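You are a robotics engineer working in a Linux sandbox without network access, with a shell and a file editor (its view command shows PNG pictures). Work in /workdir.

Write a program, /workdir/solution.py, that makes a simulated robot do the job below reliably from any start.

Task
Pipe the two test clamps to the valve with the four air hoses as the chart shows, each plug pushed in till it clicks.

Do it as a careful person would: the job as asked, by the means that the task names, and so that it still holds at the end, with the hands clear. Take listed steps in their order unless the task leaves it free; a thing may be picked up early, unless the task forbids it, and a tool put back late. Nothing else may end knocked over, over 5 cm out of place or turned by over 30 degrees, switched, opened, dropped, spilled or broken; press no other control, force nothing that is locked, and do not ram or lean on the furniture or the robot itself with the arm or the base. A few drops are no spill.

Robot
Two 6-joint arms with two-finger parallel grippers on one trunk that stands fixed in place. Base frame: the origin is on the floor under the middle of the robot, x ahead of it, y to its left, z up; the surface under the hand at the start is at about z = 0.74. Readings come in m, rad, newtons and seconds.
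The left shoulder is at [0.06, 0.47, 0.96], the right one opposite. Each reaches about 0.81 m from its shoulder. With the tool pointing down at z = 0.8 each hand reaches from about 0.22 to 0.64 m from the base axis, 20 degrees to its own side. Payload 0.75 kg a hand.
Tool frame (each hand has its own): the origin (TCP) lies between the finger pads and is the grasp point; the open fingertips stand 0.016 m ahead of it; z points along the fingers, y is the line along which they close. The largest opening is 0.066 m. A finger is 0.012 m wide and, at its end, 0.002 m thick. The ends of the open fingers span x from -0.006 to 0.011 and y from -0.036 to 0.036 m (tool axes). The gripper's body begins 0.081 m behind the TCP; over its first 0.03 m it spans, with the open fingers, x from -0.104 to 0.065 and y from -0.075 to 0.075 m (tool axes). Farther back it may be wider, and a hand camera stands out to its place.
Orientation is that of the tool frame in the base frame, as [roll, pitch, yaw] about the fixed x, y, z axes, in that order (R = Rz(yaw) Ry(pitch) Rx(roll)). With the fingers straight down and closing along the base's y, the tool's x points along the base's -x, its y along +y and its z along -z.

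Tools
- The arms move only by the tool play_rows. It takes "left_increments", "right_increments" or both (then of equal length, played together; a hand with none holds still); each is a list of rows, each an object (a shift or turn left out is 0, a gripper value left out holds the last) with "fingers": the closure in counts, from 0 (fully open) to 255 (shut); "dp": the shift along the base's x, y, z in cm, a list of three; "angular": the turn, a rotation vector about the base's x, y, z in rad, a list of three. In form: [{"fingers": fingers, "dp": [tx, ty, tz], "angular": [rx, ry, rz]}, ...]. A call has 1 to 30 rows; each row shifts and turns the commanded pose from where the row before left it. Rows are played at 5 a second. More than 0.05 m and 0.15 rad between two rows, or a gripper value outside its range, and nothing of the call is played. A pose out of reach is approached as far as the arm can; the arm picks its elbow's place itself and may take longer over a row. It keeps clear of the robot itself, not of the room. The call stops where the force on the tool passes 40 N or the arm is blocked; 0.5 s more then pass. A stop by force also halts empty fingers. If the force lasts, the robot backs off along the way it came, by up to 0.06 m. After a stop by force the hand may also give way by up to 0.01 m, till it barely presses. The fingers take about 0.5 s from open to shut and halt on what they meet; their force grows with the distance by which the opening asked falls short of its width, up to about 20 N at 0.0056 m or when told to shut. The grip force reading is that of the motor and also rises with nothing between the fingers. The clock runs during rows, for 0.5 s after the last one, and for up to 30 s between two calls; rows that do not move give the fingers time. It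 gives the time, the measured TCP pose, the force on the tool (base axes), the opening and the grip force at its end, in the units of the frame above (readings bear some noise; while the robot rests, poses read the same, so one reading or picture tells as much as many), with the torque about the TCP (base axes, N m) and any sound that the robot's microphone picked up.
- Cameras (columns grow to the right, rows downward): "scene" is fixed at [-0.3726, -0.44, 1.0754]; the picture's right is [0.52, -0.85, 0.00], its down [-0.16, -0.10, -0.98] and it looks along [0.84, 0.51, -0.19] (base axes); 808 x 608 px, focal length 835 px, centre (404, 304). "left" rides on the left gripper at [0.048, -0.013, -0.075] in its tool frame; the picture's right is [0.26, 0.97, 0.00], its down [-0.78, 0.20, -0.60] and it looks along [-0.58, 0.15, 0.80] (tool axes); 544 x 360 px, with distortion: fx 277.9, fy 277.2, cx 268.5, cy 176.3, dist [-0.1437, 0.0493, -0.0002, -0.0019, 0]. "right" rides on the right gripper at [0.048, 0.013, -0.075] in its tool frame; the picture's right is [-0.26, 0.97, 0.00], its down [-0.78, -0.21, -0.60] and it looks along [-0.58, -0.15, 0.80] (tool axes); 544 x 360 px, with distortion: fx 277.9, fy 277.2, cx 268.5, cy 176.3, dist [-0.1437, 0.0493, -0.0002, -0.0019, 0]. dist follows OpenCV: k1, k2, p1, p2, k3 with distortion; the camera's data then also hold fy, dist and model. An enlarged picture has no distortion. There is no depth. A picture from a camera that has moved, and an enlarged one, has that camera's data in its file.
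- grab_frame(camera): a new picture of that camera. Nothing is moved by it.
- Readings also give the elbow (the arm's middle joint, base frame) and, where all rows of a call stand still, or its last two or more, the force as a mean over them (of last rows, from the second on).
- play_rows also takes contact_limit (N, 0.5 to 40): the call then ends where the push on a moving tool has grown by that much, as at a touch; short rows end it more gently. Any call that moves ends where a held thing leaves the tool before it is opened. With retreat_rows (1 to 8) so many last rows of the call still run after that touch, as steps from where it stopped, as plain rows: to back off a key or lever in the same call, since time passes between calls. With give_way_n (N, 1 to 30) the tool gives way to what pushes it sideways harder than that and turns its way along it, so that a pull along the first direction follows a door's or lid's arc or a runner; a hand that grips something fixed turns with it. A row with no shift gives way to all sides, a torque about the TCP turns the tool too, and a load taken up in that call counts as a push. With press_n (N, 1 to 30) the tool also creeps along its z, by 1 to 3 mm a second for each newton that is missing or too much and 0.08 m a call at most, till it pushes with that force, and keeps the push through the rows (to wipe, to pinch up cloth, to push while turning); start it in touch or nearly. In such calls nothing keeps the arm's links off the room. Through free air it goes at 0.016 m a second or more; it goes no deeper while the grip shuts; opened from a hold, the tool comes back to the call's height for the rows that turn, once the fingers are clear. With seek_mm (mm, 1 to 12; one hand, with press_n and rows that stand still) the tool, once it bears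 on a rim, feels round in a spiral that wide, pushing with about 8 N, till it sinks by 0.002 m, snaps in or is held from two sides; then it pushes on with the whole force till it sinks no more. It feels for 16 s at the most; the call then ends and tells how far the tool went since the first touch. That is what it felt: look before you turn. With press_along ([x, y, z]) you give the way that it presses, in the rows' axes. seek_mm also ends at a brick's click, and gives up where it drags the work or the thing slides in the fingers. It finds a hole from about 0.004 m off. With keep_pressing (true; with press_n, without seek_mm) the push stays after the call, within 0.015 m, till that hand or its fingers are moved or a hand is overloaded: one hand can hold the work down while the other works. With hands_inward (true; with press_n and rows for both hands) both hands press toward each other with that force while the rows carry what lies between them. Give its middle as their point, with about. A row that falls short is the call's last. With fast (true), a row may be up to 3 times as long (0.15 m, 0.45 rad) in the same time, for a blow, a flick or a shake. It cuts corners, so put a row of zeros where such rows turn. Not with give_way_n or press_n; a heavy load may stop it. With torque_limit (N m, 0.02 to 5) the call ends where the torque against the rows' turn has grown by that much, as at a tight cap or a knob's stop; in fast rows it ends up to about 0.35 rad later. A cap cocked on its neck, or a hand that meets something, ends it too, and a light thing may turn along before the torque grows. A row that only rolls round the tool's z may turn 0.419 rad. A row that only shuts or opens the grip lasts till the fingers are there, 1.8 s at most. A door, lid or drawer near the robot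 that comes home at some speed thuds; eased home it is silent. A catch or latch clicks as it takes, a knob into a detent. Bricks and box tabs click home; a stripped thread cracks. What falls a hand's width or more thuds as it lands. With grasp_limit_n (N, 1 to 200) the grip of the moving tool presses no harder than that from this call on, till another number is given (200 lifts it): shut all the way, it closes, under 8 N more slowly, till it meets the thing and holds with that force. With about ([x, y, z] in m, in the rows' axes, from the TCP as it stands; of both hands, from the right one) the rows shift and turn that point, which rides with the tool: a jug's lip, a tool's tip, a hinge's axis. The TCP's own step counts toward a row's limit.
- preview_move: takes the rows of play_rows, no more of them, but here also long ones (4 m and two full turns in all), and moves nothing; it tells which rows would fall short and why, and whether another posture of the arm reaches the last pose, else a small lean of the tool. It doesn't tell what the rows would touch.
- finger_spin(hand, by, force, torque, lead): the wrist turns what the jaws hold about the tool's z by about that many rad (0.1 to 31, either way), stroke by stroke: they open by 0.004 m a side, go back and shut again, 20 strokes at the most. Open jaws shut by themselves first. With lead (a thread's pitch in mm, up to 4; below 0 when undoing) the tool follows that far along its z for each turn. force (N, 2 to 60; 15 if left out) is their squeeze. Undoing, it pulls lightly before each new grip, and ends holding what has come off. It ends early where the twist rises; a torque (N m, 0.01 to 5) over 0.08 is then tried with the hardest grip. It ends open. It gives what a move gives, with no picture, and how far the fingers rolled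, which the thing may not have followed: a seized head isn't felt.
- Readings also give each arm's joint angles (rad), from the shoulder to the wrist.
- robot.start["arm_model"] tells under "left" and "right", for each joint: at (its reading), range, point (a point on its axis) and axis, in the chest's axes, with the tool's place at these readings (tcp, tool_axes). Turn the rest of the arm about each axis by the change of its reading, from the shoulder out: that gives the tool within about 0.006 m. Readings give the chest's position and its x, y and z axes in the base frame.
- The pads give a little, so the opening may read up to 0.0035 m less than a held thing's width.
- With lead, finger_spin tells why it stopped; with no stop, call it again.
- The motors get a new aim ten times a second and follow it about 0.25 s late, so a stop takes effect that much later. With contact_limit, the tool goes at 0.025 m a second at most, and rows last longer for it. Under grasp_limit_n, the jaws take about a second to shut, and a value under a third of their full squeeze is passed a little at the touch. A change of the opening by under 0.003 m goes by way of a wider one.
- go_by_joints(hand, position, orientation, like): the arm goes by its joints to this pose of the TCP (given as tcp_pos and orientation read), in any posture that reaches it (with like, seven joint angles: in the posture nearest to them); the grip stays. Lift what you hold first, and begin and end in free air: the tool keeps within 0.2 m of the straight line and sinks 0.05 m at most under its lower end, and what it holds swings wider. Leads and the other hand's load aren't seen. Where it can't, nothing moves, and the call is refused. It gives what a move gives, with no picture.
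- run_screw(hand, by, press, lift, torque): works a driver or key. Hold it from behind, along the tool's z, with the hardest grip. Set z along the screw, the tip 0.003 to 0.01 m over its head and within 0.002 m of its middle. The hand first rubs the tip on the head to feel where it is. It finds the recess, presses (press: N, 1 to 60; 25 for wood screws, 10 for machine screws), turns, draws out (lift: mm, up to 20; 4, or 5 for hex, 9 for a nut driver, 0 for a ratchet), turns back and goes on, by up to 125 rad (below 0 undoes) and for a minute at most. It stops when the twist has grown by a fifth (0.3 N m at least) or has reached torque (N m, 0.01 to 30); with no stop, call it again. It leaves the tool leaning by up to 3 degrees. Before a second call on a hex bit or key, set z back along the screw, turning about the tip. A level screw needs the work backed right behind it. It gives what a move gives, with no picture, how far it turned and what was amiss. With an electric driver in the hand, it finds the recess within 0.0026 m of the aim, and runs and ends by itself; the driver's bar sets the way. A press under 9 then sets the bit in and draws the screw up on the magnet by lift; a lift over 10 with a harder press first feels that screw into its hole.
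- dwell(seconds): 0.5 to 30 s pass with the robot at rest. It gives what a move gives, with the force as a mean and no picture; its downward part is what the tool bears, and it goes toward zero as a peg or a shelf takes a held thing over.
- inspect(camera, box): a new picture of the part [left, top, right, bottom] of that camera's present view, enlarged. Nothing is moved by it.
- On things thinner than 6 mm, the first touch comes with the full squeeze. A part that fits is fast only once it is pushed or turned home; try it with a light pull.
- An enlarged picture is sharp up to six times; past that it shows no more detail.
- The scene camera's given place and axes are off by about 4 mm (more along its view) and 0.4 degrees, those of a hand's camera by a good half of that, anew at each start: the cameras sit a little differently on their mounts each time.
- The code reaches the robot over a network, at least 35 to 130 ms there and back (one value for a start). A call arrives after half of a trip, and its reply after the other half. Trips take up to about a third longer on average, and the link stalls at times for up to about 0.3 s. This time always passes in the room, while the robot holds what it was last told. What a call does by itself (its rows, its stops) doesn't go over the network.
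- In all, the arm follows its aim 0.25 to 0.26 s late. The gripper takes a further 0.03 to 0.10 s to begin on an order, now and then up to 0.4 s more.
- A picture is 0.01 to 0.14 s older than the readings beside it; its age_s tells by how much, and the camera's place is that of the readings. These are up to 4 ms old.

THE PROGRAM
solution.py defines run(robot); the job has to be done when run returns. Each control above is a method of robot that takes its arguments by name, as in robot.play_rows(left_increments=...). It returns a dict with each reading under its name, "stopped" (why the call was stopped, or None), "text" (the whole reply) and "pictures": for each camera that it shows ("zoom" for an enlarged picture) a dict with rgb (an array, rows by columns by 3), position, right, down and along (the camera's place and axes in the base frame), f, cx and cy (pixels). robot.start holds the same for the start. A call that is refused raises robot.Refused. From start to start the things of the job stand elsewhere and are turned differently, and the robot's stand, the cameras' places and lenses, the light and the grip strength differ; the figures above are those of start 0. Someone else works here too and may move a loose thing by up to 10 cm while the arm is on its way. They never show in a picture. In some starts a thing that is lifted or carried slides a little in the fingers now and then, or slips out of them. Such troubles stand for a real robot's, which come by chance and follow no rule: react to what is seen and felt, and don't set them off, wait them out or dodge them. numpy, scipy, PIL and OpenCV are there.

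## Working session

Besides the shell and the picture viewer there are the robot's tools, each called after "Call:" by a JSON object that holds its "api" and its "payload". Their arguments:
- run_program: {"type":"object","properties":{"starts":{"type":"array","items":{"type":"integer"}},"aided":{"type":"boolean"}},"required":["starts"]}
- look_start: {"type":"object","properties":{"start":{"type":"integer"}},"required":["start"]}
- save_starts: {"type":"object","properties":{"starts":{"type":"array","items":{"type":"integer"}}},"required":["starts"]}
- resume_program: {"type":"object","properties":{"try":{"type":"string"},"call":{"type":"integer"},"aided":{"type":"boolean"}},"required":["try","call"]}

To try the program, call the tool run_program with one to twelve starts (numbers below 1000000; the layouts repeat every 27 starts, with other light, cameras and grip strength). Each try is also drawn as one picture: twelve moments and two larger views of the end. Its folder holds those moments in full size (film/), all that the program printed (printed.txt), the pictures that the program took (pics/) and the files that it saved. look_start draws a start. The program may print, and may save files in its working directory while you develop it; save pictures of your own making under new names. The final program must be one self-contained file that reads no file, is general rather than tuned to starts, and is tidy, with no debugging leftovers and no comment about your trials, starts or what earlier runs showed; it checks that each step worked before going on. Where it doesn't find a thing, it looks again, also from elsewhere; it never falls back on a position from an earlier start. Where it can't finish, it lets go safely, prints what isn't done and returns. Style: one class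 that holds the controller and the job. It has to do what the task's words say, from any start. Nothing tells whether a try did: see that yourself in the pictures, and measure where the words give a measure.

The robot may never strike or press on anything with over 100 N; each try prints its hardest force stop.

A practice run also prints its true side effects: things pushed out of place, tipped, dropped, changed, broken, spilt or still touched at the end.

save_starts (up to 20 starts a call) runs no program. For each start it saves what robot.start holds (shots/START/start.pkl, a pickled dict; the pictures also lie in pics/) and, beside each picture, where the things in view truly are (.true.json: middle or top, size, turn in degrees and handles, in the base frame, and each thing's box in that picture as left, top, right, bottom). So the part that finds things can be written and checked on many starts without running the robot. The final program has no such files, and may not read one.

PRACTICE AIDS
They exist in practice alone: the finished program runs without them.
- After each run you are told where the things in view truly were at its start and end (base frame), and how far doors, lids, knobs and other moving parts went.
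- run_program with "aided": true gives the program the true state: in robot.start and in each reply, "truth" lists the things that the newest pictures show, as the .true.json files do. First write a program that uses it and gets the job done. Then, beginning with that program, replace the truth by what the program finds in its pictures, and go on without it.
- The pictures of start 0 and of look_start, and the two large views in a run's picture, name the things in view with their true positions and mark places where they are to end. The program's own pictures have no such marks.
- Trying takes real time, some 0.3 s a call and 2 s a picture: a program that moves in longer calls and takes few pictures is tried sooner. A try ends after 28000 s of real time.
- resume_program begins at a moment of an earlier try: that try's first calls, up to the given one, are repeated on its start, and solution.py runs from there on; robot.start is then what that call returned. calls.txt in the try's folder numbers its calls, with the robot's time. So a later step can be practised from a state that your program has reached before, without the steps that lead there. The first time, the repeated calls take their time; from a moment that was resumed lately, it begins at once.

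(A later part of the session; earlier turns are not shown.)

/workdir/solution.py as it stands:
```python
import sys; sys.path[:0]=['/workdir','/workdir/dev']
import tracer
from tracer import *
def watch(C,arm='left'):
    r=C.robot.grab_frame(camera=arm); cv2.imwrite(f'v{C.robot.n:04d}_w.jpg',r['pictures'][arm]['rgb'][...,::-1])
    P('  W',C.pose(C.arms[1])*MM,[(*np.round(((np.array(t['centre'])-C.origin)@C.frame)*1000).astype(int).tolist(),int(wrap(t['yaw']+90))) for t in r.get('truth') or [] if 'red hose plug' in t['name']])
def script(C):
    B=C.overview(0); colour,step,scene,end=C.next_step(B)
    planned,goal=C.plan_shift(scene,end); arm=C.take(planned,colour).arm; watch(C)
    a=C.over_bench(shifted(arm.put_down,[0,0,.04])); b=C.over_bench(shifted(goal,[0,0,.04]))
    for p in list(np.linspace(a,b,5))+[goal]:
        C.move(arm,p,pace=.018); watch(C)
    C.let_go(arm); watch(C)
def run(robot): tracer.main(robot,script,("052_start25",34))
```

```bash
cd /workdir; sed -n 330,760p prog.py
```

```text
            if abs(error).max() < 1e-6:
                break
            step = np.linalg.solve(J.T @ J + 1e-6 * np.eye(6), J.T @ error)
            q = q + step * min(1, 0.4 / abs(step).max())
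        return q

    def hand(self, arm, q):
        """The tool's true place and axes at these joint readings."""
        p, R, _ = self.forward(arm, q + arm.offset)
        return (p - self.origin) @ self.frame, self.frame.T @ R

    def joints(self, arm, pose, q):
        """The joint readings, near q, at which the tool truly has this pose."""
        place, axes = self.origin + self.frame @ pose[:3], self.frame @ tool_axes(pose)
        return self.inverse(arm, place, axes, q + arm.offset) - arm.offset

    def pose(self, arm):
        p, R = self.hand(arm, arm.q)
        heading, roll, tilt = Rotation.from_matrix(R @ FINGERS_DOWN).as_euler("ZXY", degrees=True)
        return self.unwound(arm, np.r_[p, heading, -tilt, roll])

    def to_wrist(self, arm, poses):
        return drawn_back(poses, WRIST)[..., :3] - (arm.points[1] - self.origin) @ self.frame

    def unwound(self, arm, pose):
        """The pose with its heading counted so that the wrist stays within its range."""
        return np.r_[pose[:3], wrap(pose[3], heading_of(self.to_wrist(arm, pose))), pose[4:]]

    def overreach(self, arm, poses):
        """How far the poses lie beyond the arm's reach; a degree of twist counts as 1 mm."""
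        wrist = self.to_wrist(arm, poses)
        twist = abs(wrap(poses[..., 3] - heading_of(wrist)))
        return np.max([length(wrist) - REACH, 0.19 - length(wrist), (twist - 150) / 1000], axis=0)

    def within_reach(self, arm, pose):
        wrist, reach = self.to_wrist(arm, pose), np.interp(pose[2], [0.15, 0.4], [FULL_REACH, REACH])
        return shifted(pose, wrist * (min(1, reach / length(wrist)) - 1))

    def collides(self, poses):
        points = poses[..., None, :3] + GRIPPER @ np.swapaxes(tool_axes(poses), -1, -2)
        heights = np.maximum(sample(self.heights, points), STAND_HEIGHT * (points[..., 0] < STAND_FRONT - self.origin[0]))
        return ((heights > 0) & (points[..., 2] < heights) | (abs(points[..., 1]) > BENCH_END)).any(-1)

    def listen(self, reply):
        sounds = "".join(line for line in reply["text"].splitlines() if "heard" in line)
        self.heard += sounds
        self.popped |= "pop" in sounds
        return reply

    def send(self, arm, rows):
        self.reply = self.listen(self.robot.play_rows(**{arm.name + "_increments": rows}))
        for each in self.arms:
            self.read(each)
        if self.reply["stopped"]:
            arm.aim = arm.q
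            raise RuntimeError(f"the {arm.name} arm was stopped: {self.reply['stopped']}")
        if "out of reach" in self.reply["text"]:
            arm.aim = arm.q + arm.sag
            raise RuntimeError(f"the {arm.name} arm fell short")

    def aim(self, arm, aims):
        """Leads the commanded pose through these joint angles."""
        rows, last = [], self.forward(arm, arm.aim)
        for aim in aims:
            now = self.forward(arm, aim)
            shift, twist = now[0] - last[0], turn_between(last[1], now[1])
            count = int(max(length(shift) / 0.04, length(twist) / 0.14)) + 1
            rows += [{"dp": list(100 * shift / count), "angular": list(twist / count)}] * count
            last = now
        arm.aim = aims[-1]
        for first in range(0, len(rows), 30):
            self.send(arm, rows[first:first + 30])

    def move(self, arm, *goals, pace=0.025, learn=True):
        """Goes through the poses; each joint is led by its friction band and its sag."""
        path = [self.pose(arm)]
        for goal in goals:
            way = self.unwound(arm, goal) - path[-1]
            count = int(max(length(way[:3]) / pace, abs(way[3:]).max() / (280 * pace))) + 1
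            path += list(np.linspace(path[-1], path[-1] + way, count + 1)[1:])
        q = before = arm.q
        lead, aims = np.clip(arm.aim - arm.q - arm.sag, -PLAY, PLAY), []
        for pose in path[1:]:
            step = np.clip(self.joints(arm, self.within_reach(arm, pose), q), *arm.limits) - q
            q = q + step
            lead = lead + (PLAY * np.sign(step) - lead) * np.minimum(abs(step) / 0.001, 1)
            aims.append(q + arm.sag + lead)
        self.aim(arm, aims)
        if learn:
            lag = arm.aim - arm.q
            sag = np.where(abs(arm.q - before) > 0.002, lag - lead, np.clip(arm.sag, lag - PLAY, lag + PLAY))
            if abs(sag).max() < MOST_SAG:
                arm.sag = arm.sag + (sag - arm.sag) * 0.6
            else:
                arm.aim = arm.q + arm.sag + lead

    def advance(self, arm, line, step, learn=True):
        """Steps along a line parallel to x, far enough that neither shoulder nor elbow has to turn back."""
        here = np.r_[self.pose(arm)[0], line[1:]]
        q = self.joints(arm, here, arm.q)
        rates = (self.joints(arm, shifted(here, [0.001, 0, 0]), q) - q) / 0.001
        ahead = np.clip(((arm.q - q) / rates)[1:3].max(), 0, 0.003)
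        self.move(arm, shifted(here, [ahead + step, 0, 0]), learn=learn)

    def press(self, arm, line, force):
        """Presses along a line parallel to x: towards the rig, or away from it with a force below 0."""
        q = self.joints(arm, np.r_[self.pose(arm)[0] + 0.001 * np.sign(force), line[1:]], arm.q)
        J, inwards = self.forward(arm, q)[2], np.r_[self.frame[:, 0], 0, 0, 0]
        lead = PLAY * np.clip(np.linalg.solve(J, inwards) * 2, -1, 1) * np.sign(force)
        self.aim(arm, [q + arm.sag + lead + force * inwards @ J / STIFFNESS])

    def park(self, arm, variant=0):
        """Lifts the hand clear, to where its camera overlooks this arm's half of the bench."""
        too_far = max(self.origin[0] - 0.47, 0)
        pose = (WATCH + ELSEWHERE[variant % len(ELSEWHERE)] - too_far * np.array([1, 0, 0, 0, 0, 110])) * arm.mirror
        pose[1] -= self.origin[1]
        if length(self.pose(arm)[:3] - pose[:3]) > 0.02:
            self.move(arm, pose, pace=0.035)
        if arm.gap < 0.06:
            self.set_fingers(arm, FULL_OPENING)

    def set_fingers(self, arm, opening):
        self.send(arm, [{"fingers": max(int(round(255 * (1 - opening / FULL_OPENING))), 0)}])

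    # ---- Finding the rig ----

    def picture(self, arm, rows):
        half = (rows[1] - rows[0]) * 272 // 360
        box = [272 - half, rows[0], 272 + half, rows[1]]
        data = self.listen(self.robot.inspect(camera=arm.name, box=box))["pictures"]["zoom"]
        tool = np.c_[data["right"], data["down"], data["along"]] @ arm.eye_axes.T
        tool = Rotation.from_matrix(tool).as_matrix()
        red, green, blue = np.moveaxis(np.log(blur(data["rgb"], 0.6) + 10), -1, 0)
        return self.locate(SimpleNamespace(
            arm=arm, gap=arm.gap, q=self.inverse(arm, data["position"] - tool @ arm.mount, tool, arm.q),
            light=(red + green + blue) / 3, tint=red - green + 1j * (blue - green) - arm.bench,
            lens=np.array([[data["f"], 0, data["cx"]], [0, data["f"], data["cy"]], [0, 0, 1]])))

    def locate(self, view):
        view.tcp, view.tool = self.hand(view.arm, view.q)
        view.place, view.axes = view.tcp + view.tool @ view.arm.eye, view.tool @ view.arm.eye_axes
        return view

    def find_fingertips(self, arm):
        """Corrects the camera's place on the hand by where it sees the fingertips against the bare bench."""
        def parts(x):
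            end = FINGER_END + [0, view.gap / 2, 0]
            return [("sleeve", view.tcp + (x + end * [1, side, 1]) @ view.tool.T) for side in (1, -1)]

        self.set_fingers(arm, 0.045)
        for pose in BARE_VIEWS:
            self.move(arm, pose * arm.mirror, pace=0.035)
            view = self.picture(arm, HOVER)
            dark = np.clip((np.percentile(view.light, 80) - view.light - 0.3) / 1.2, 0, 1)
            x, found = fit_outline(view, {"sleeve": dark, "brass": 0 * dark}, parts, np.zeros(3), 0, np.full(3, 0.004))
            if found > 0.25:
                arm.eye = arm.eye - x
                break

    @staticmethod
    def brass_spots(view):
        """The pixels at the middle of all things of about a port's size that are brassier than their surroundings."""
        around = median(view.tint.real, 31) + 1j * median(view.tint.imag, 31)
        brass = ndimage.binary_fill_holes(solid(shade(view.tint - around, "brass") > 0.2, 5, 6))
        _, _, stats, pixels = cv2.connectedComponentsWithStats(brass.astype(np.uint8))
        distance = length(unproject(view, pixels, ROW[0, 2]) - view.place)
        size = np.sqrt(stats[:, cv2.CC_STAT_AREA]) * distance / view.lens[0, 0]
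        return pixels[(size > 0.004) & (size < 0.022) & (distance < 0.8)]

    def match_row(self, view):
        """Picks out the row of ports by its spacing."""
        pixels = self.brass_spots(view)
        spots, row = unproject(view, pixels, ROW[0, 2]) @ [1, 1j, 0], ROW @ [1, 1j, 0]
        best, match = 5.2, None
        for first, second, (a, b) in product(spots, spots, combinations(row, 2)):
            scale = (second - first) / (b - a)
            if abs(scale - 1) < 0.4:
                misses = abs(first + scale * (row[:, None] - a) - spots) / 0.012
                score = np.maximum(1 - misses.min(1) ** 2, 0).sum()
                if score > best:
                    hit = misses.min(1) < 1
                    best, match = score, (view, ROW[hit], pixels[misses.argmin(1)[hit]])
        return match

    def match_near(self, view):
        """Pairs each port with the brass spot where it is expected."""
        pixels = self.brass_spots(view)
        misses = length(unproject(view, pixels, ROW[0, 2]) - ROW[:, None])
        clear = past_fingers(view, ROW - view.place, 0.002)
        inside = (abs(project(view, ROW) / view.light.shape[::-1] - 0.5) < 0.475).all(1)
        hit = ((misses < 0.02).sum(1) == 1) & clear & inside
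        return (view, ROW[hit], pixels[misses[hit].argmin(1)]) if hit.any() else None

    def calibrate(self):
        """Fits the rig's place and the offsets of the joint readings to all sightings of ports."""
        def misfit(x):
            self.origin, self.frame = x[:3].copy(), turn([0, 0, x[3]])
            for arm, offset in zip(self.arms, x[4:].reshape(2, 6)):
                arm.offset = offset.copy()
            misses = [(project(self.locate(view), places) - pixels).ravel() / view.lens[0, 0] / 0.008
                      for view, places, pixels in self.sightings]
            return np.concatenate(misses + [x[4:] / 0.03, [(x[2] - BENCH_HEIGHT) / 0.002]])

        yaw = np.radians(heading_of(self.frame[:, 0]))
        start = np.r_[self.origin, yaw, self.arms[0].offset, self.arms[1].offset]
        misfit(least_squares(misfit, start, loss="soft_l1", f_scale=2, x_scale=0.02).x)

    def balance_white(self, view):
        """Notes the bench's colour as this camera shows it, unless the bench is overexposed."""
        seen, flat = self.visible(view)
        seen &= GRID[..., 0] > -0.2
        if np.median(flat(view.light)[seen]) < np.log(240):
            view.arm.bench += np.median(flat(view.tint.real)[seen]) + 1j * np.median(flat(view.tint.imag)[seen])

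    def find_edge(self, view):
        """The x of the bench's front edge, where the picture turns dark."""
        seen, flat = self.visible(self.locate(view))
        light = np.ma.median(np.ma.array(flat(view.light), mask=~seen), axis=1)
        x = GRID[5:-5, 0, 0]
        drops = np.ma.filled(light[10:] - light[:-10], 0) * (x < -0.15)
        return x[drops >= 0.8 * drops.max()].max()

    def find_rig(self, variant):
        from_above = []
        for arm in self.arms:
            self.find_fingertips(arm)
            self.park(arm, variant)
            from_above.append(self.picture(arm, WHOLE))
            self.balance_white(from_above[-1])
            for tilt in (0, -8, 8, -16, 16):
                self.move(arm, (ROW_VIEW + ELSEWHERE[variant] + [0, 0, 0, 0, tilt, 0]) * arm.mirror)
                match = self.match_row(self.picture(arm, WHOLE))
                if match:
                    break
            else:
                raise RuntimeError(f"the {arm.name} camera does not find the ports")
            self.sightings.append(match)
            self.calibrate()
            for pose in PORT_VIEWS:
                self.move(arm, pose * arm.mirror)
                match = self.match_near(self.picture(arm, WHOLE))
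                if match:
                    self.sightings.append(match)
                    self.calibrate()
            self.park(arm)
        self.edge = np.mean([self.find_edge(view) for view in from_above])

    # ---- Finding the hoses ----

    def visible(self, view):
        """What of the bench the picture shows, and a function that turns a picture into a top view."""
        pixels = project(view, GRID).astype(np.float32)

        def flat(image):
            return cv2.remap(image.astype(np.float32), pixels, None, cv2.INTER_LINEAR)

        seen = (flat(np.ones(view.light.shape)) > 0.99) & (GRID[..., 0] > self.edge)
        ray = GRID[seen] - view.place
        clear = past_fingers(view, ray, 0.003) & (length(ray) < 0.73)
        for height in (0.005, 0.025, 0.045, 0.075, 0.1, 0.135):
            if height < view.place[2]:
                clear &= sample(self.heights, view.place + ray * (view.place[2] - height) / -ray[:, 2:]) < height
        seen[seen] = clear
        return seen, flat

    def top_view(self, view):
        """Adds to a picture what of the bench it shows, and a mask of each material on it."""
        view.seen, flat = self.visible(view)
        view.masks = {name: solid(view.seen & (flat(shade(view.tint, name)) > 0.3), 3) for name in HUES}
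        view.masks["brass"] = solid(view.seen & (flat(shade(view.tint, "brass")) > 0.15), 5, 12)
        coloured = ndimage.binary_dilation(np.any(list(view.masks.values()), axis=0))
        light = flat(view.light)
        dark = cv2.morphologyEx(light * view.seen, cv2.MORPH_CLOSE, disc(33)) - light > 0.5
        view.masks["black"] = solid(view.seen & ~coloured & dark & (flat(greyness(view.tint)) > 0.5), 7)
        view.plugs = [plug for colour in CHART for plug in self.find_plugs(view.masks, colour)]
        for plug in view.plugs:
            forwards, sideways = ((GRID[..., :2] - plug.place[:2]) @ along(plug.heading + angle) for angle in (0, 90))
            ferrule = (abs(forwards + 0.016) < 0.009) & (abs(sideways) < 0.006)
            view.masks["black"] = solid(view.masks["black"] & ~ferrule, 1)
            view.masks[plug.colour] |= ferrule & (abs(sideways) < 0.004)
        return view

    def survey(self, views):
        """The masks and plugs on the bench, each place taken from the picture that shows most around it."""
        views = [self.top_view(view) for view in views]
        margins = [cv2.distanceTransform(view.seen.astype(np.uint8), cv2.DIST_L2, 3) for view in views]
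        source = np.argmax(margins, axis=0)
        masks = {name: np.choose(source, [view.masks[name] for view in views]) for name in views[0].masks}
        found = [(sample(margin, plug.place), plug) for view, margin in zip(views, margins) for plug in view.plugs]
        plugs = []
        for _, plug in sorted(found, key=lambda pair: -pair[0]):
            if all(other.colour != plug.colour or length(plug.place - other.place) > 0.035 for other in plugs):
                plugs.append(plug)
        return SimpleNamespace(views=views, masks=masks, plugs=sorted(plugs, key=lambda plug: -plug.score))

    def find_plugs(self, masks, colour):
        """Sleeves of this colour with brass at one end."""
        sleeves = blur(masks[colour], 4.5)
        peaks = (sleeves > 0.62) & (sleeves == cv2.dilate(sleeves, np.ones((21, 21))))
        headings = np.arange(-180, 180, 4)
        axes = np.stack([along(headings), along(headings + 90)], 1)
        nudges = np.array(list(product(range(-6, 7, 2), repeat=2))) / 1000
        plugs = []
        for peak in GRID[peaks][:, :2]:
            def share(image, lengths, widths):
                points = np.array(list(product(lengths, widths))) / 1000 @ axes
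                return sample(image, peak + nudges[:, None, None] + points).mean(-1)

            sleeve = share(masks[colour], (-9, -5, 0, 5, 9), (-5, -2, 2, 5))
            brass = share(masks["brass"], (13, 16, 19, 22, 25, 28), (-2, 0, 2))
            flanks = share(masks[colour], (-18, -8, 0, 8), (-10, 10))
            hose = share(masks[colour], (-23, -26, -29, -32), (-1, 1))
            score = sleeve + brass + (hose - flanks) / 2
            best = np.unravel_index(score.argmax(), score.shape)
            if sleeve[best] > 0.55 and brass[best] > 0.25 and score[best] > 1.4:
                plugs.append(SimpleNamespace(colour=colour, place=np.r_[peak + nudges[best[0]], SLEEVE_RADIUS],
                                             heading=headings[best[1]], radius=SLEEVE_RADIUS, score=score[best]))
        return plugs

    def scene(self, bench, colour):
        """The loose plugs and straight bits of one hose, and the clutter around them."""
        own, anchors = bench.masks[colour], [port - [PLUG_END, 0, 0] for port in self.ports_fitted(colour)]
        others = np.any([mask for name, mask in bench.masks.items() if name != colour], axis=0)
        plugs = [plug for plug in bench.plugs if plug.colour == colour][:2 - len(anchors)]
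        bits, points = [], GRID[own][:, :2]
        tree = cKDTree(points)
        for seed in points[np.unique(np.rint(points / 0.012), axis=0, return_index=True)[1]]:
            centre = points[tree.query_ball_point(seed, 0.012)].mean(0)
            near = points[tree.query_ball_point(centre, 0.012)]
            if (len(near) > 60 and all(length(centre - plug.place[:2]) > 0.032 for plug in plugs)
                    and all(length(centre - anchor[:2]) > 0.15 for anchor in anchors)):
                spread, directions = np.linalg.eigh(np.cov(near.T))
                if spread[0] < 0.003 ** 2 and spread[1] > 0.0055 ** 2:
                    bits.append(SimpleNamespace(place=np.r_[near.mean(0), HOSE_RADIUS],
                                                heading=heading_of(directions[:, 1]), radius=HOSE_RADIUS))
        return SimpleNamespace(colour=colour, arm=self.arm_for(colour), anchors=anchors, plugs=plugs, bits=bits,
                               own=own, others=others)

    def overview(self, variant):
        """The whole bench as both hands see it from above."""
        for arm in self.arms:
            self.park(arm, variant)
        views = [self.picture(arm, rows) for arm in self.arms for rows in HALVES]
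        if self.popped:
            self.fitted = {name for colour in CHART for name in CHART[colour]
                           if name in self.fitted and self.shows_plug(views, colour, name)}
            self.heights, self.popped = self.obstacles(), False
        return self.survey(views)

    def shows_plug(self, views, colour, name):
        """Whether a picture shows a sleeve of this colour at the port."""
        patch = np.array(list(product((-3, 0, 3), (-3, 0, 3), [0]))) / 1000
        points = PORTS[name] - [SEATED, 0, 0] + patch * [2, 1, 0] + patch[:, None]
        return any(ndimage.map_coordinates(self.material_maps(view, colour)["sleeve"], project(view, points).T[::-1],
                                           order=1).mean(0).max() > 0.33 for view in views)

    def ports_fitted(self, colour):
        return [PORTS[name] for name in CHART[colour] if name in self.fitted]

    def legs(self):
        """The y at which each fitted hose leaves the rig."""
        return np.array([PORTS[name][1] for name in self.fitted])

    def arm_for(self, colour):
        return self.arms[int(PORTS[CHART[colour][1]][1] < 0)]

    @staticmethod
    def lying_over(bench, colour):
        """The other hoses that fill a gap in this one in some picture."""
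        upper = set()
        for view in bench.views:
            labels, count = ndimage.label(view.masks[colour], np.ones((3, 3)))
            ferrules = grown(blur(view.masks[colour], 4.5) > 0.62, 25)
            covers = {other: grown(solid(view.masks[other], 1, 100), 5 if other == "black" else 3)
                      for other in CHART if other != colour}
            for a, b in combinations([np.argwhere(labels == index + 1) for index in range(count)], 2):
                distances, nearest = cKDTree(a).query(b)
                end = distances.argmin()
                gap = tuple(np.rint(np.linspace(b[end], a[nearest[end]], 11)).astype(int).T)
                share, other = max((cover[gap].mean(), other) for other, cover in covers.items())
                if distances[end] < 70 and share > max(view.seen[gap].mean() / 2, 0.3) and not ferrules[gap].all():
                    upper.add(other)
        return upper

    @staticmethod
    def loose_end(scene):
        """Where the loose plug nearest to its arm lies, or would lie if the hose went on straight."""
        ends = [plug.place for plug in scene.plugs]
        known = scene.anchors + ends
        if len(known) < 2 and scene.bits:
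            start = known[0] if known else min((bit.place for bit in scene.bits), key=lambda p: scene.arm.side * p[1])
            last = max(scene.bits, key=lambda bit: length(bit.place - start))
            way, onwards = (last.place - start)[:2], along(last.heading)
            hidden = max(HOSE_LENGTH - length(way), 0.03)
            ends.append(last.place + np.r_[hidden * onwards * np.sign(onwards @ way), 0])
        return max(ends, key=lambda end: scene.arm.side * end[1] - max(-0.25 - end[0], 0) * 9, default=None)

    @staticmethod
    def material_maps(view, colour):
        if colour == "black":
            sleeve = np.clip((np.percentile(view.light, 90) - view.light - 0.4) / 1.0, 0, 1)
            sleeve = sleeve * greyness(view.tint)
        else:
            sleeve = shade(view.tint, colour)
        return {"sleeve": sleeve, "brass": shade(view.tint, "brass")}

    def measure_lying(self, view, plug):
        """Refines the place and heading of a plug from close by."""
        def parts(x):
            return plug_parts(np.r_[x[:2], SLEEVE_RADIUS], np.r_[along(x[2]), 0])

        start = np.r_[plug.place[:2] - 0.006 * along(plug.heading), plug.heading]
        x, _ = fit_outline(view, self.material_maps(view, plug.colour), parts, start, start, np.array([0.005, 0.005, 8]))
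        plug.place[:2], plug.heading = x[:2], x[2]

    # ---- Picking up and towing ----

    def grips(self, arm, scene, spots, to_insert):
        """All ways for this arm to take hold at these spots, the best first."""
        grips, things = [], scene.own | scene.others
        for spot in spots:
            if to_insert:
                ways = product([0], [TILT], [0, -8, 8, -15, 15])
            elif spot.radius == SLEEVE_RADIUS:
                ways = product([0, 180], [0, TILT, -20], [0, -10, 10, -18, 18, -25, 25])
            else:
                ways = product([0, 180], [0, TILT, -20], [0, -10, 10])
            ways = np.array(list(ways))
            forward, sideways = along(spot.heading), along(spot.heading + 90)
            beyond = np.arange(0.003, 0.0135, 0.001)
            offsets = np.multiply.outer([1, -1], spot.radius + beyond)[..., None, None] * sideways
```

```bash
cd /workdir; sed -n 760,1152p prog.py
```

```text
            offsets = np.multiply.outer([1, -1], spot.radius + beyond)[..., None, None] * sideways
            taken = sample(things, spot.place[:2] + offsets + np.linspace(-0.008, 0.008, 9)[:, None] * forward)
            room = np.where(taken.mean(-1) > 0.2, beyond, beyond[-1]).min(-1)
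            fingers = spot.radius + np.minimum(room / 2 - 0.0017, 0.005)
            crowding = np.clip((0.009 - room) / 0.006, 0, 1).sum() * 3

            poses = np.c_[np.zeros((len(ways), 3)), ways + [spot.heading, 0, 0]]
            axes = tool_axes(poses)
            height = spot.place[2] - spot.radius + (abs(axes[:, 2]) @ [0.006, fingers.mean(), FINGERTIP])
            depth = (spot.place[2] - height - 0.002 * axes[:, 2, 0]) / axes[:, 2, 2]
            poses[:, :3] = spot.place - 0.002 * axes[:, :, 0] - depth[:, None] * axes[:, :, 2]
            poses[:, :2] += sideways * (fingers[0] - fingers[1]) / 2
            possible = (self.overreach(arm, poses) < 0) & ~self.collides(poses) & ~self.collides(drawn_back(poses, 0.05))
            costs = crowding + (ways[:, 2] / 15) ** 2 + (spot.radius == HOSE_RADIUS) * (1 + abs(ways[:, 1]) / 40)
            stems = poses[:, 1] + (0.03 - poses[:, 2]) * axes[:, 1, 2] / axes[:, 2, 2]
            costs += 3 * (spot.place[0] > -0.14) * (abs(stems[:, None] - self.legs()) < 0.016).any(1)
            grips += [SimpleNamespace(arm=arm, spot=spot, pose=pose, opening=fingers.sum(), cost=cost, to_insert=to_insert)
                      for pose, cost in zip(poses[possible], costs[possible])]
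        return sorted(grips, key=lambda grip: grip.cost)

    def look_closely(self, grip, colour):
        """The grip as it has to be, seen from just above it."""
        view = self.picture(grip.arm, HOVER)
        scene = self.scene(self.survey([view]), colour)
        spots = scene.plugs if grip.spot.radius == SLEEVE_RADIUS else scene.bits
        spots = [spot for spot in spots if length(spot.place - grip.spot.place) < 0.04]
        if grip.spot.radius == SLEEVE_RADIUS:
            for plug in spots:
                self.measure_lying(view, plug)
        grips = [other for other in self.grips(grip.arm, scene, spots, grip.to_insert)
                 if abs(wrap(other.pose[3] - grip.pose[3])) < 60]
        return min(grips, default=None, key=lambda other: other.cost + length(other.pose[4:] - grip.pose[4:]) / 8
                   + length(other.spot.place - grip.spot.place) / 0.01)

    def home_in(self, grip, colour):
        """Hovers over the spot, and looks again till the grip is as planned."""
        arm, misses = grip.arm, 0
        self.move(arm, drawn_back(grip.pose, 0.13), pace=0.035)
        self.set_fingers(arm, 0.027 if grip.pose[0] > -0.05 else 0.045)
        for _ in range(4):
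            self.move(arm, drawn_back(shifted(grip.pose, np.r_[0.01 * misses * along(grip.pose[3]), 0]), 0.05 + 0.01 * misses))
            seen = self.look_closely(grip, colour)
            if not seen:
                misses += 1
            elif length(seen.pose[:3] - grip.pose[:3]) < 0.014 and abs(wrap(seen.pose[3:] - grip.pose[3:])).max() < 12:
                return seen
            if misses > 2:
                break
            grip = seen or grip
        raise RuntimeError(f"no hold on the {colour} hose where it was seen")

    def touch_down(self, arm, pose):
        """Comes down along the fingers in short steps till their tips touch the bench.

        A hand that leans sideways keeps pressing, so that it sinks while the fingers shut.
        """
        forces = []
        for distance in (0.036, 0.026, 0.018, 0.012, 0.008, 0.005, 0.002, -0.001, -0.004, -0.007):
            sag = arm.sag
            self.move(arm, drawn_back(pose, distance))
            forces.append(arm.force[2])
            if distance < 0.015 and forces[-1] > np.median(forces[1:4]) + 7:
                arm.sag = sag
                if abs(pose[5]) < 12:
                    self.move(arm, drawn_back(self.pose(arm), 0.001))
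                return

    def take(self, grip, colour):
        """Comes down over the spot till the fingertips touch the bench, and shuts the fingers."""
        arm = grip.arm
        self.tried_spots.append(grip.spot.place)
        grip = self.home_in(grip, colour)
        self.set_fingers(arm, grip.opening)
        self.touch_down(arm, grip.pose)
        self.set_fingers(arm, 0)
        self.check_hold(arm, grip.spot.radius)
        arm.put_down = drawn_back(self.pose(arm), 0.003)
        self.move(arm, shifted(self.pose(arm), [0, 0, 0.04]))
        self.check_hold(arm, grip.spot.radius)
        self.tried_spots.pop()
        return grip

    @staticmethod
    def check_hold(arm, radius):
        if not -0.0035 < arm.gap - 2 * radius < 0.001:
            raise RuntimeError(f"the {arm.name} fingers do not hold what they should")

    @staticmethod
    def over_bench(pose):
        """The nearest pose in which a hand can turn freely in front of the rig."""
        return np.r_[min(pose[0], -0.09), pose[1], max(pose[2], 0.075), pose[3:]]

    def let_go(self, arm):
        self.set_fingers(arm, max(arm.gap, 0.004) + 0.01)
        arm.put_down = None
        self.move(arm, drawn_back(self.pose(arm), 0.03))
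        self.move(arm, drawn_back(self.pose(arm), 0.1))

    def plan_shift(self, scene, end):
        """The grip and goal that leave the end of the hose best placed for the arm that fits it."""
        def beyond(values, limit):
            return 100 * np.maximum(values - limit, 0)

        arm, side = scene.arm, scene.arm.side
        nearest = max(self.edge + 0.08, STAND_FRONT + 0.117 - self.origin[0])
        goals = np.array(list(product(np.arange(-0.06, nearest - 0.04, -0.02), np.arange(-0.15, 0.56, 0.02) * side,
                                      np.array([65, 90, 115]) * side)))
        places, headings, ones = goals[:, :2], goals[:, 2], np.ones(len(goals))
        clearance = cv2.distanceTransform((~scene.others).astype(np.uint8), cv2.DIST_L2, 5) / 1000
        spots = [spot for spot in scene.plugs + scene.bits if length(spot.place - end) < 0.3]
        best = (np.inf, None, None)
        for grip in [grip for each in self.arms for grip in self.grips(each, scene, spots, False)]:
            spot, trail = grip.spot, length(end - grip.spot.place)
            ahead = along(spot.heading) @ (end - spot.place)[:2]
            forwards = spot.heading + 180 * (ahead < 0)
            swing, way = wrap(headings - forwards), places - spot.place[:2]
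            turned = self.unwound(grip.arm, grip.pose)[3] + swing
            landing = places + trail * along(headings)
            picks = np.c_[landing, 0.016 * ones, headings, TILT * ones, 0 * ones]
            drops = np.c_[places, (grip.pose[2] + 0.004) * ones, turned, grip.pose[4] * ones, 0 * ones]
            cost = (grip.cost + (grip.arm is not arm) + 12 * trail + 20 * (trail - abs(ahead))
                    + 4 * length(way) + abs(swing) / 60 + 2 * self.failures_at(spot)
                    + beyond(self.overreach(arm, picks), -0.03) + beyond(-length(landing - end[:2]), -0.04)
                    + beyond(landing[:, 0], -0.07) / 3 + beyond(-landing[:, 0], -nearest) / 2
                    + beyond(-sample(clearance, landing), -0.03) + beyond(-sample(clearance, places), -0.02) / 2)
            if ((self.legs() - spot.place[1]) * (end[1] + 0.03 * along(forwards)[1] - self.legs()) > 0).any():
                cost += beyond(way @ along(forwards), -0.06)
            possible = (self.overreach(grip.arm, drops) < 0) & (abs(turned - heading_of(self.to_wrist(grip.arm, drops))) < 150)
            if scene.anchors:
                possible &= length(drops[:, :3] - scene.anchors[0]) < self.leash(scene, spot, end)
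                cost += 150 * trail * length(places - self.at_ease(scene, HOSE_LENGTH - trail))
            else:
                rear = places - min(HOSE_LENGTH - trail, 0.12 + trail) * along(headings)
                cost += beyond(-way @ along(forwards), 0) / 8 + beyond(-rear[:, 0], -nearest)
            better = np.flatnonzero(possible & (cost < best[0]))
            for choice in better[np.argsort(cost[better])]:
                if not self.collides(drops[choice]):
                    best = (cost[choice], grip, drops[choice])
                    break
        if best[1] is None:
            raise RuntimeError(f"the {scene.colour} hose offers no hold")
        return best[1:]

    def failures_at(self, spot):
        return sum(length(spot.place - tried) < 0.025 for tried in self.tried_spots)

    @staticmethod
    def at_ease(scene, distance):
        """Where a hose that curves outwards from its fitted plug lies at this distance along it."""
        bend = min(distance / BEND_RADIUS, np.radians(105))
        way = BEND_RADIUS * np.array([-np.sin(bend), 1 - np.cos(bend)]) + (distance - BEND_RADIUS * bend) * along(75)
        return scene.anchors[0][:2] + way * [1, scene.arm.side]

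    @staticmethod
    def leash(scene, spot, end):
        """How far from its fitted plug this spot of a hose may be taken without drawing it taut."""
        return max(HOSE_LENGTH - length(end - spot.place) - 0.1, 0.88 * length(spot.place - scene.anchors[0]))

    def shift(self, scene, end):
        """Carries the end of a hose to a free place within its arm's reach."""
        planned, goal = self.plan_shift(scene, end)
        arm = self.take(planned, scene.colour).arm
        lift = [0, 0, min(0.04 + 0.55 * length(end - planned.spot.place), 0.16)]
        path = np.array([self.over_bench(shifted(pose, lift)) for pose in (arm.put_down, goal)])
        if end[0] < self.edge:
            path[1, 0] = -0.09
        for anchor in scene.anchors:
            ways = path[:, :3] - anchor
            room = np.sqrt(np.maximum(self.leash(scene, planned.spot, end) ** 2 - ways[:, 2] ** 2, 0.06 ** 2))
            path[:, :2] = anchor[:2] + ways[:, :2] * np.minimum(room / length(ways[:, :2]), 1)[:, None]
        self.move(arm, *path, pace=0.018)
        self.move(arm, goal, pace=0.018)
        self.let_go(arm)

    def lay_out(self, arm, port):
        """Lifts the whole hose by the plug in hand and lays it down with its tail beside the rig.

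        A hose that trails towards the middle is first drawn out from under the others.
        """
        pose, to_port = self.pose(arm), [0, port[1], 0]
        if pose[3] * arm.side > 30:
            lifting = [way for way in DRAWING * arm.mirror if (way[1] - pose[1]) * arm.side > 0] + [HANGING * arm.mirror]
        else:
            lifting = [np.r_[pose[:2] - 0.1 * along(pose[3]), 0.3, pose[3], 45, 0]]
        laying = shifted(LAYING * arm.mirror, to_port)
        self.move(arm, *lifting, laying[0], pace=0.02)
        self.listen(self.robot.dwell(seconds=3))
        self.move(arm, *laying[1:], pace=0.02)
        self.move(arm, np.r_[laying[-1, :3], 0, TILT, 0], pace=0.012)
        arm.put_down = shifted(SET_ASIDE * arm.mirror, to_port)

    def hangs_over(self, arm, colour):
        """Whether the hose in hand runs over the bench's edge, as the other hand sees it."""
        other = self.arms[arm.side > 0]
        self.move(other, LOOKOUT * other.mirror, pace=0.035)
        hose = self.top_view(self.picture(other, HOVER)).masks[colour]
        return (hose & (GRID[..., 0] < self.edge + 0.02) & (GRID[..., 1] * arm.side > -0.1)).sum() > 50

    # ---- Plugging in ----

    def measure_held(self, arm, colour, expected, last):
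        """Where the plug is in the fingers ([x, y, z, tilt, skew]) and where the port is."""
        view = self.picture(arm, SLIT)
        maps = self.material_maps(view, colour)

        def parts(x):
            return plug_parts(view.tcp + view.tool @ x[:3], view.tool @ plug_axis(x)) + port_parts(x[5:])

        spread = np.array([0.004, 0.0015, 0.001, 4, 1, 0.003, 0.003, 0.003])
        return fit_outline(view, maps, parts, last, expected, spread)[0]

    @staticmethod
    def in_line(layout, roll, distance):
        """The pose that has the plug on the port's axis with its tip this far before the port."""
        pose = np.array([0, 0, 0, 0, layout[3], roll], float)
        pose[:3] = layout[5:] - [distance, 0, 0] - tool_axes(pose) @ (layout[:3] + NOSE * plug_axis(layout))
        return pose

    def mouth(self, arm, layout):
        """The pose that has the plug's tip at the port, leaning no more than the arm's reach demands."""
        for roll in -arm.side * np.arange(31):
            if self.overreach(arm, self.in_line(layout, roll, -0.02)) < 0:
                break
        return shifted(self.in_line(layout, roll, 0), arm.bias)

    def line_up(self, arm, colour, expected, layout, aim):
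        """Brings the plug's tip just before the port, measuring both on the way."""
        mouth = shifted(self.mouth(arm, layout), aim)
        self.move(arm, shifted(mouth, [-0.036, 0, 0]))
        for distance in (0.028, 0.019, 0.005):
            for _ in range(6):
                rest = mouth[0] - self.pose(arm)[0]
                if rest > distance:
                    self.advance(arm, mouth, 0.001 + rest / 8)
            if distance > 0.01:
                self.check_hold(arm, SLEEVE_RADIUS)
                layout = self.measure_held(arm, colour, expected, layout)
                mouth = shifted(self.mouth(arm, layout), aim)
        if layout[0] > 0.009 or self.collides(shifted(mouth, [SEATED - 0.008, 0, 0])):
            raise RuntimeError(f"the {colour} plug has shifted in the fingers")
        return layout, mouth

    def push(self, arm, mouth):
        """Pushes along the port's axis, ever harder, till the plug clicks or sticks. Gives the depth."""
        free, force, depth = arm.force[0], 0, self.pose(arm)[0] - mouth[0]
        self.heard = ""
        while not self.clicked() and depth < 0.02 and force < (13 if depth < ENTERED else 45):
            before = depth
            if force:
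                self.press(arm, mouth, force)
            else:
                self.advance(arm, mouth, 0.0015, learn=False)
            depth, resistance = self.pose(arm)[0] - mouth[0], free - arm.force[0]
            if depth - before < 0.001 or (not force and resistance > 3):
                force += 3
            if length(arm.force) > 32 or (depth < ENTERED and resistance > 11):
                break
        if self.clicked():
            self.press(arm, mouth, min(force, 12))
        self.aim(arm, [arm.q + arm.sag])
        return depth

    def clicked(self):
        return self.heard.rfind("snap") > self.heard.rfind("pop")

    def push_from_behind(self, arm, mouth, layout):
        """Takes hold of a plug that is half in behind its sleeve, where the fingers cannot slide, and pushes."""
        behind = shifted(mouth, [layout[0] - 0.022, 0, -0.004])
        self.set_fingers(arm, 0.02)
        self.move(arm, shifted(behind, [0.002, 0, 0]))
        self.advance(arm, behind, 0.003)
        self.advance(arm, behind, 0.002)
        self.set_fingers(arm, 0)
        if arm.gap > 0.003:
            self.push(arm, behind)

    def insert(self, arm, colour, name):
        """Pushes the plug in hand into its port till it clicks."""
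        layout = expected = np.r_[0.002, 0, 0.011, TILT, 0, PORTS[name]]
        before = shifted(self.mouth(arm, layout), [-0.043, 0, 0])
        self.move(arm, before)
        for aim in AIMS * [1, arm.side, 1]:
            layout, mouth = self.line_up(arm, colour, expected, layout, aim)
            entered = self.push(arm, mouth) > ENTERED
            if self.clicked():
                arm.bias += np.clip(aim + (self.pose(arm) - mouth)[:3], -0.002, 0.002) * [0, 0.4, 0.4]
            elif entered:
                self.push_from_behind(arm, mouth, layout)
            if entered or self.clicked():
                break
        if not self.clicked():
            raise RuntimeError(f"the {colour} plug does not click into {name}")

    def plug_in(self, grip, colour):
        arm = self.take(grip, colour).arm
        name = next(name for name in CHART[colour] if name not in self.fitted)
        if self.ports_fitted(colour):
            self.move(arm, self.over_bench(self.pose(arm)), self.over_bench(np.r_[PORTS[name], 0, TILT, 0]))
        else:
            for _ in range(4):
                self.lay_out(arm, PORTS[name])
                if not self.hangs_over(arm, colour):
                    break
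        self.insert(arm, colour, name)
        self.fitted.add(name)
        self.heights, self.tries[colour] = self.obstacles(), 0
        self.let_go(arm)

    # ---- The job ----

    def put_back(self, arm):
        if arm.put_down is not None and arm.gap > 0.002:
            above, pose = shifted(arm.put_down, [0, 0, 0.04]), self.pose(arm)
            self.move(arm, np.r_[min(pose[0], -0.06), pose[1:]], self.over_bench(pose), self.over_bench(above))
            self.move(arm, above, arm.put_down)

    def recover(self):
        """Lays down what a hand still holds and lifts both hands clear."""
        for arm in self.arms:
            if not self.attempt(self.put_back, arm):
                self.attempt(self.put_back, arm)
            if arm.gap < 0.05:
                self.attempt(self.let_go, arm)

    def at_edge(self, scene):
        return scene.own[GRID[..., 0] < self.edge + 0.045].sum() > 50

    @staticmethod
    def would_bury(colour, end):
        """Whether this hose, once fitted, runs over the end by which another one is to be taken."""
        return end is not None and any(abs(end[1] - PORTS[name][1]) < 0.04 for name in CHART[colour])

    def next_step(self, bench):
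        """The colour, method and arguments of the most promising step.

        A hose that is begun is finished first, and of crossed hoses the upper one goes first.
        Hoses that are out of reach are moved while few fitted ones are in the way.
        """
        scenes = [self.scene(bench, colour) for colour in CHART if len(self.ports_fitted(colour)) < 2]
        ends, options = {scene.colour: self.loose_end(scene) for scene in scenes}, []
        for order, scene in enumerate(scenes):
            rank = order / 2 + 1.5 * self.tries[scene.colour] - 20 * len(scene.anchors) - self.at_edge(scene)
            upper = self.lying_over(bench, scene.colour)
            rank += sum(8 + 4 * self.at_edge(other) for other in scenes if other.colour in upper)
            buried = sum(self.would_bury(scene.colour, end) for other, end in ends.items() if other != scene.colour)
            grips = self.grips(scene.arm, scene, scene.plugs, True)
            for grip in grips:
                cost = grip.cost + 2 * self.failures_at(grip.spot) + 1.5 * (grip.spot.heading * scene.arm.side < 0)
                options.append((rank + cost + 4 * buried, scene.colour, self.plug_in, grip, scene.colour))
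            if ends[scene.colour] is not None:
                cost = 4.5 + 4 * buried if grips else -2
                options.append((rank + cost, scene.colour, self.shift, scene, ends[scene.colour]))
        if not options:
            raise RuntimeError("no loose hose is in sight")
        return min(options, key=lambda option: option[0])[1:]

    def do_step(self, variant):
        bench = self.overview(variant)
        self.finished = len(self.fitted) == len(PORTS)
        if not self.finished:
            colour, step, *arguments = self.next_step(bench)
            self.tries[colour] += 1
            step(*arguments)

    def attempt(self, step, *arguments):
        """Whether the step went through."""
        try:
            step(*arguments)
            return True
        except (RuntimeError, self.robot.Refused) as setback:
            print(f"Setback: {setback}.")
            return False

    def pipe(self):
        setbacks = 0
        for _ in range(ROUNDS):
            if not self.attempt(self.do_step, setbacks):
                setbacks += 1
                self.recover()
            if self.finished:
                break

    def work(self):
        if any(self.attempt(self.find_rig, variant) for variant in range(len(ELSEWHERE))):
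            self.pipe()
        for arm in self.arms:
            self.attempt(self.park, arm)
        missing = [f"{colour} into {name}" for colour in CHART for name in CHART[colour] if name not in self.fitted]
        print(f"Not done: {', '.join(missing)}." if missing else "All eight plugs have clicked in.")


def run(robot):
    Piping(robot).work()
```

```bash
cd /workdir; cp prog.py src/prog_053.py; cp prog.py solution.py; cat src/stub.py; cat dev/tracer.py
```

```text
import sys; sys.path[:0]=['/workdir','/workdir/dev']
import tracer
def run(robot): tracer.main(robot)
"""dev harness: runs prog.Piping with logging, overlays, snapshots"""
import sys,os,time,pickle,traceback,importlib
sys.path[:0]=['/workdir','/workdir/dev']
import prog
from prog import *
np.set_printoptions(precision=1,suppress=True,linewidth=220)
BG={'blue':(255,80,0),'black':(0,0,0),'green':(0,170,0),'red':(0,0,255),'brass':(0,200,255)}
MM=np.array([1000,1000,1000,1,1,1])
def px(p): return (int((p[1]-GRID[0,0,1])*1000),int((p[0]-GRID[0,0,0])*1000))
class Rec:
    def __init__(s,robot,n=0): s._r=robot; s.start=robot.start; s.Refused=robot.Refused; s.log=[]; s.n=n; s.truth=[]; s.rgb=None
    def __getattr__(s,k):
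        f=getattr(s._r,k)
        def g(**kw):
            r=f(**kw); s.n+=1
            if r.get('pictures'): s.rgb=list(r['pictures'].values())[0]['rgb']; s.truth=r.get('truth') or []
            t=r.get('text','')
            for l in t.split('\n'):
                if l.startswith('stops so far'): continue
                if 'heard' in l: P('   HEARD',l)
                elif k not in('inspect','grab_frame') and not l.startswith(('time:','left_','right_','chest ','left joints allow','right joints allow','stopped in')): P('   TEXT',l)
            if 'out of reach' in t: P('   JOINTS',r['left_joint angles'],r['right_joint angles'])
            if r.get('stopped'): P('   STOPPED',r['stopped'])
            return r
        return g
OUT=None; RB=None; CAP=5
def P(*a):
    if OUT: print(f'[{RB.n}]',*a,file=OUT,flush=True)
def overlay(view,parts,col,im):
    k=im.shape[1]/view.light.shape[1]
    for m,pts in parts:
        cv2.polylines(im,[cv2.convexHull(np.rint(((project(view,pts)+.5)*k-.5)*16).astype(np.int32))],True,col,1,cv2.LINE_AA,4)
SHARE=[0]
_fit=prog.fit_outline
def fit(view,maps,parts_of,start,*a,**k):
    r=_fit(view,maps,parts_of,start,*a,**k); x=r[0]; SHARE[0]=r[1]
    if OUT:
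        im=np.ascontiguousarray(view.rgb[...,::-1]); overlay(view,parts_of(start),(0,255,255),im); overlay(view,parts_of(x),(255,0,255),im)
        cv2.putText(im,'%.2f'%r[1],(480,20),0,.6,(255,255,255),2); cv2.imwrite(f'v{RB.n:04d}_fit.jpg',im)
    return r
prog.fit_outline=fit
class T(Piping):
    def picture(s,arm,*a,**k):
        v=super().picture(arm,*a,**k); v.rgb=s.robot.rgb; v.n=s.robot.n; v.truth=s.robot.truth
        pickle.dump(v if 0 else dict(q=v.q,gap=v.gap,arm=arm.name,lens=v.lens,tcp=v.tcp,tool=v.tool,place=v.place,axes=v.axes,bench=arm.bench,eye=arm.eye,eye_axes=arm.eye_axes,truth=v.truth,origin=s.origin,frame=s.frame,rgb=v.rgb),open(f'view{v.n:04d}.pkl','wb'))
        return v
    def true_plugs(s,view,colour):
        return [((np.array(t['centre'])-s.origin)@s.frame,t['yaw']+90) for t in view.truth if t['name']==colour+' hose plug']
    def find_rig(s,*a):
        super().find_rig(*a); P('eyes',[(a.mount-a.eye)*1000 for a in s.arms]); P('rig',s.origin*1000,heading_of(s.frame[:,0]).round(1),'edge',s.edge,[np.degrees(a.offset) for a in s.arms],[np.round(a.bench,2) for a in s.arms])
    def survey(s,views):
        B=super().survey(views); B.views=views
        im=np.full(GRID.shape,150,np.uint8); im[np.any([v.seen for v in views],0)]=255
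        for n in B.masks: im[B.masks[n]]=BG[n]
        for p in B.plugs: cv2.line(im,px(p.place),px(p.place[:2]+.05*along(p.heading)),(255,0,255),2)
        if len(views)>1: s._im=im; s._imn=s.robot.n; s.save()
        return B
    def overview(s,*a):
        s.snap(); P('ROUND t',round(s.reply['time']),'fitted',len(s.fitted)); return super().overview(*a)
    def save(s): cv2.imwrite(f'v{s._imn:04d}_top.png',s._im[::-1,::-1][40:])
    def scene(s,B,colour,*a,**k):
        S=super().scene(B,colour,*a,**k); views=B.views
        if len(views)>1:
            for p in S.bits: cv2.circle(s._im,px(p.place),1,(0,255,255),-1)
            s.save()
        else: cv2.imwrite(f'v{s.robot.n:04d}_near.jpg',views[0].rgb[...,::-1])
        P('  scene',colour,len(views),[(np.round(p.place[:2]*1000),int(p.heading),round(float(p.score),2)) for p in S.plugs],len(S.bits),'| true',list({(*np.round(p[:3]*1000).astype(int).tolist(),int(wrap(h))) for v in views for p,h in s.true_plugs(v,colour)}))
        return S
    def plan_shift(s,*a,**k):
        P('  end',a[1]*1000); t=time.time(); r=super().plan_shift(*a,**k); g,goal=r[:2]
        P('  tow plan',g.arm.name,'r',g.spot.radius,g.pose*MM,'open',round(g.opening*1000),'cost',round(g.cost,2),'->',goal*MM,round(time.time()-t,1))
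        cv2.arrowedLine(s._im,px(g.pose),px(goal),(0,120,255),2,tipLength=.05); s.save(); return r
    def look_closely(s,*a,**k):
        g=super().look_closely(*a,**k); P('  close',*((g.pose*MM,'open',round(g.opening*1000),'cost',round(g.cost,2)) if g else ['NONE'])); return g
    def take(s,grip,*a,**k):
        cv2.circle(s._im,px(grip.pose),16,(0,120,255),2); s.save(); P(' take',grip.arm.name,grip.spot.radius,grip.pose*MM,'cost',round(grip.cost,2)); g=super().take(grip,*a,**k)
        P('  taken err',(drawn_back(grip.arm.put_down,-.003)-g.pose)*MM,'gap',round(grip.arm.gap*1000,1),'grip',s.reply[grip.arm.name+'_gripper_force']); return g
    def measure_held(s,arm,*a,**k):
        t=time.time(); r=super().measure_held(arm,*a,**k); P('  held',r[:5]*[1000,1000,1000,1,1],'port',r[5:]*1000,'pose',s.pose(arm)*MM,'gap',round(arm.gap*1000,1),'share %.2f'%SHARE[0]); return r
    def aim(s,arm,aims,*a,**k):
        super().aim(arm,aims,*a,**k)
        if getattr(s,'_td',None) is not None: s._td.append((round(float(s.pose(arm)[2]-s._ref[2])*1000,1),round(float(arm.force[2]),1)))
        if getattr(s,'_verbose',0): P('     ',(s.pose(arm)-s.unwound(arm,s._ref))*MM,'F',arm.force,'gap',round(arm.gap*1000,1),'tip',s.true_tip(arm))
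    def true_tip(s,arm):
        tcp=s.origin+s.frame@s.pose(arm)[:3]
        ts=[t for t in s.reply.get('truth') or [] if 'plug' in t['name'] and length(np.array(t['centre'])-tcp)<0.025]
        if not ts: return None
        t=ts[0]; o=np.array([min((.435,.485,.535),key=lambda v:abs(v-s.origin[0])),min((-.04,.01,.06),key=lambda v:abs(v-s.origin[1])),.74])
        c=np.array(t['centre']); port=min(ROW+o,key=lambda p:length(p-c)); h=wrap(t['yaw']+90)
        return np.r_[(c+np.r_[.0285*along(h),0]-port)*1000,h]
    def verbose(s,f,*a,**k):
        s._verbose=1
        try: return f(*a,**k)
        finally: s._verbose=0
    def touch_down(s,arm,pose,*a,**k):
        s._ref=pose; n=s.robot.n; s._td=[]
        try: return super().touch_down(arm,pose,*a,**k)
        finally: P('  down in',s.robot.n-n,s._td); s._td=None
    def push(s,arm,mouth,*a,**k):
        s._ref=mouth; P('  push from',(s.pose(arm)-mouth)*MM,'mouth',mouth*MM,'F',arm.force); r=s.verbose(super().push,arm,mouth,*a,**k); P('  pushed',s.clicked(),round(r*1000,1),'bias',arm.bias*1000); return r
    def let_go(s,arm,*a,**k):
        P('  let go',arm.name,s.pose(arm)*MM,'gap',round(arm.gap*1000,1)); super().let_go(arm,*a,**k)
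    def attempt(s,step,*a):
        def logged(*a):
            try: step(*a)
            except RuntimeError as e: P('  RECOVER',repr(e)); raise
        return super().attempt(logged,*a)
    def next_step(s,*a):
        r=super().next_step(*a); P('ATTEMPT',r[1].__name__,[r[0]]+([next(n for n in CHART[r[0]] if n not in s.fitted)] if r[1].__name__=='plug_in' else [])); return r
    def lying_over(s,m,a):
        r=super().lying_over(m,a)
        if r: P('  under',a,r)
        return r
    def lay_out(s,*a):
        super().lay_out(*a); s.shot('laid')
    def find_fingertips(s,*a):
        super().find_fingertips(*a); P('  tips share %.2f'%SHARE[0])
    def move(s,arm,*a,**k):
        super().move(arm,*a,**k)
        e=(s.pose(arm)-s.unwound(arm,s.within_reach(arm,a[-1])))*MM
        if abs(e[:3]).max()>22 or abs(e[3:]).max()>6: P('   OFF',arm.name,e,'at',a[-1]*MM,'sag',np.degrees(arm.sag))
    def hangs_over(s,*a):
        r=super().hangs_over(*a); cv2.imwrite(f'v{s.robot.n:04d}_look.jpg',s.robot.rgb[...,::-1]); P('  HANGS' if r else '  tail fine'); return r
    def recover(s,*a):
        super().recover(*a); s._setbacks=getattr(s,'_setbacks',0)+1
        if s._setbacks>=CAP: raise SystemError('cap')
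    def push_from_behind(s,*a):
        P('  BEHIND'); super().push_from_behind(*a)
    def shot(s,tag=''):
        r=s.robot.grab_frame(camera='scene'); cv2.imwrite(f'v{s.robot.n:04d}_scene.jpg',r['pictures']['scene']['rgb'][...,::-1])
        P('  shot',tag,[(t['name'].split()[0],*np.round(((np.array(t['centre'])-s.origin)@s.frame)*1000).astype(int).tolist(),int(wrap(t['yaw']+90))) for t in r.get('truth') or [] if 'plug' in t['name']])
    def tail(s,colour,arm):
        r=s.robot.grab_frame(camera='scene'); cv2.imwrite(f'v{s.robot.n:04d}_scene.jpg',r['pictures']['scene']['rgb'][...,::-1]); p=s.pose(arm)
        ts=[((np.array(t['centre'])-s.origin)@s.frame,t) for t in r.get('truth') or [] if t['name']==colour+' hose plug']
        return [(*np.round(c*1000).astype(int).tolist(),int(wrap(t['yaw']+90)),t.get('tilt')) for c,t in ts if length(c-p[:3])>0.04]
    def snap(s):
        d={k:v for k,v in s.__dict__.items() if k not in('robot','sightings','_im')}; d['reply']={k:v for k,v in d['reply'].items() if k!='pictures'}
        pickle.dump(d,open(f'snap{s.robot.n}.pkl','wb'))
def main(robot,script=None,resume=None):
    global OUT,RB
    OUT=open('out.txt','w'); RB=Rec(robot,resume[1] if resume else 0); t0=time.time()
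    try:
        if resume:
            C=T.__new__(T); C.__dict__.update(pickle.load(open(f'/workdir/runs/{resume[0]}/snap{resume[1]}.pkl','rb'))); C.robot=RB; C.sightings=[]; C.__dict__.setdefault('popped',False); C.__dict__.setdefault('finished',False)
            for a in C.arms: a.__dict__.setdefault('mount',a.eye); a.__dict__.setdefault('limits',(np.array([[-3.05433, 3.05433], [-1.81514, 1.22173], [0.03491, 3.10669], [-3.05433, 3.05433], [-1.8326, 2.19911], [-3.05433, 3.05433]])+[.1,-.1]).T)
        else: C=T(RB)
        script(C) if script else C.work()
        P('END fitted',len(C.fitted),'t',C.reply['time'],'real',round(time.time()-t0)); print('fitted',len(C.fitted))
    except BaseException:
        P(traceback.format_exc()); print(traceback.format_exc()[-600:])
```

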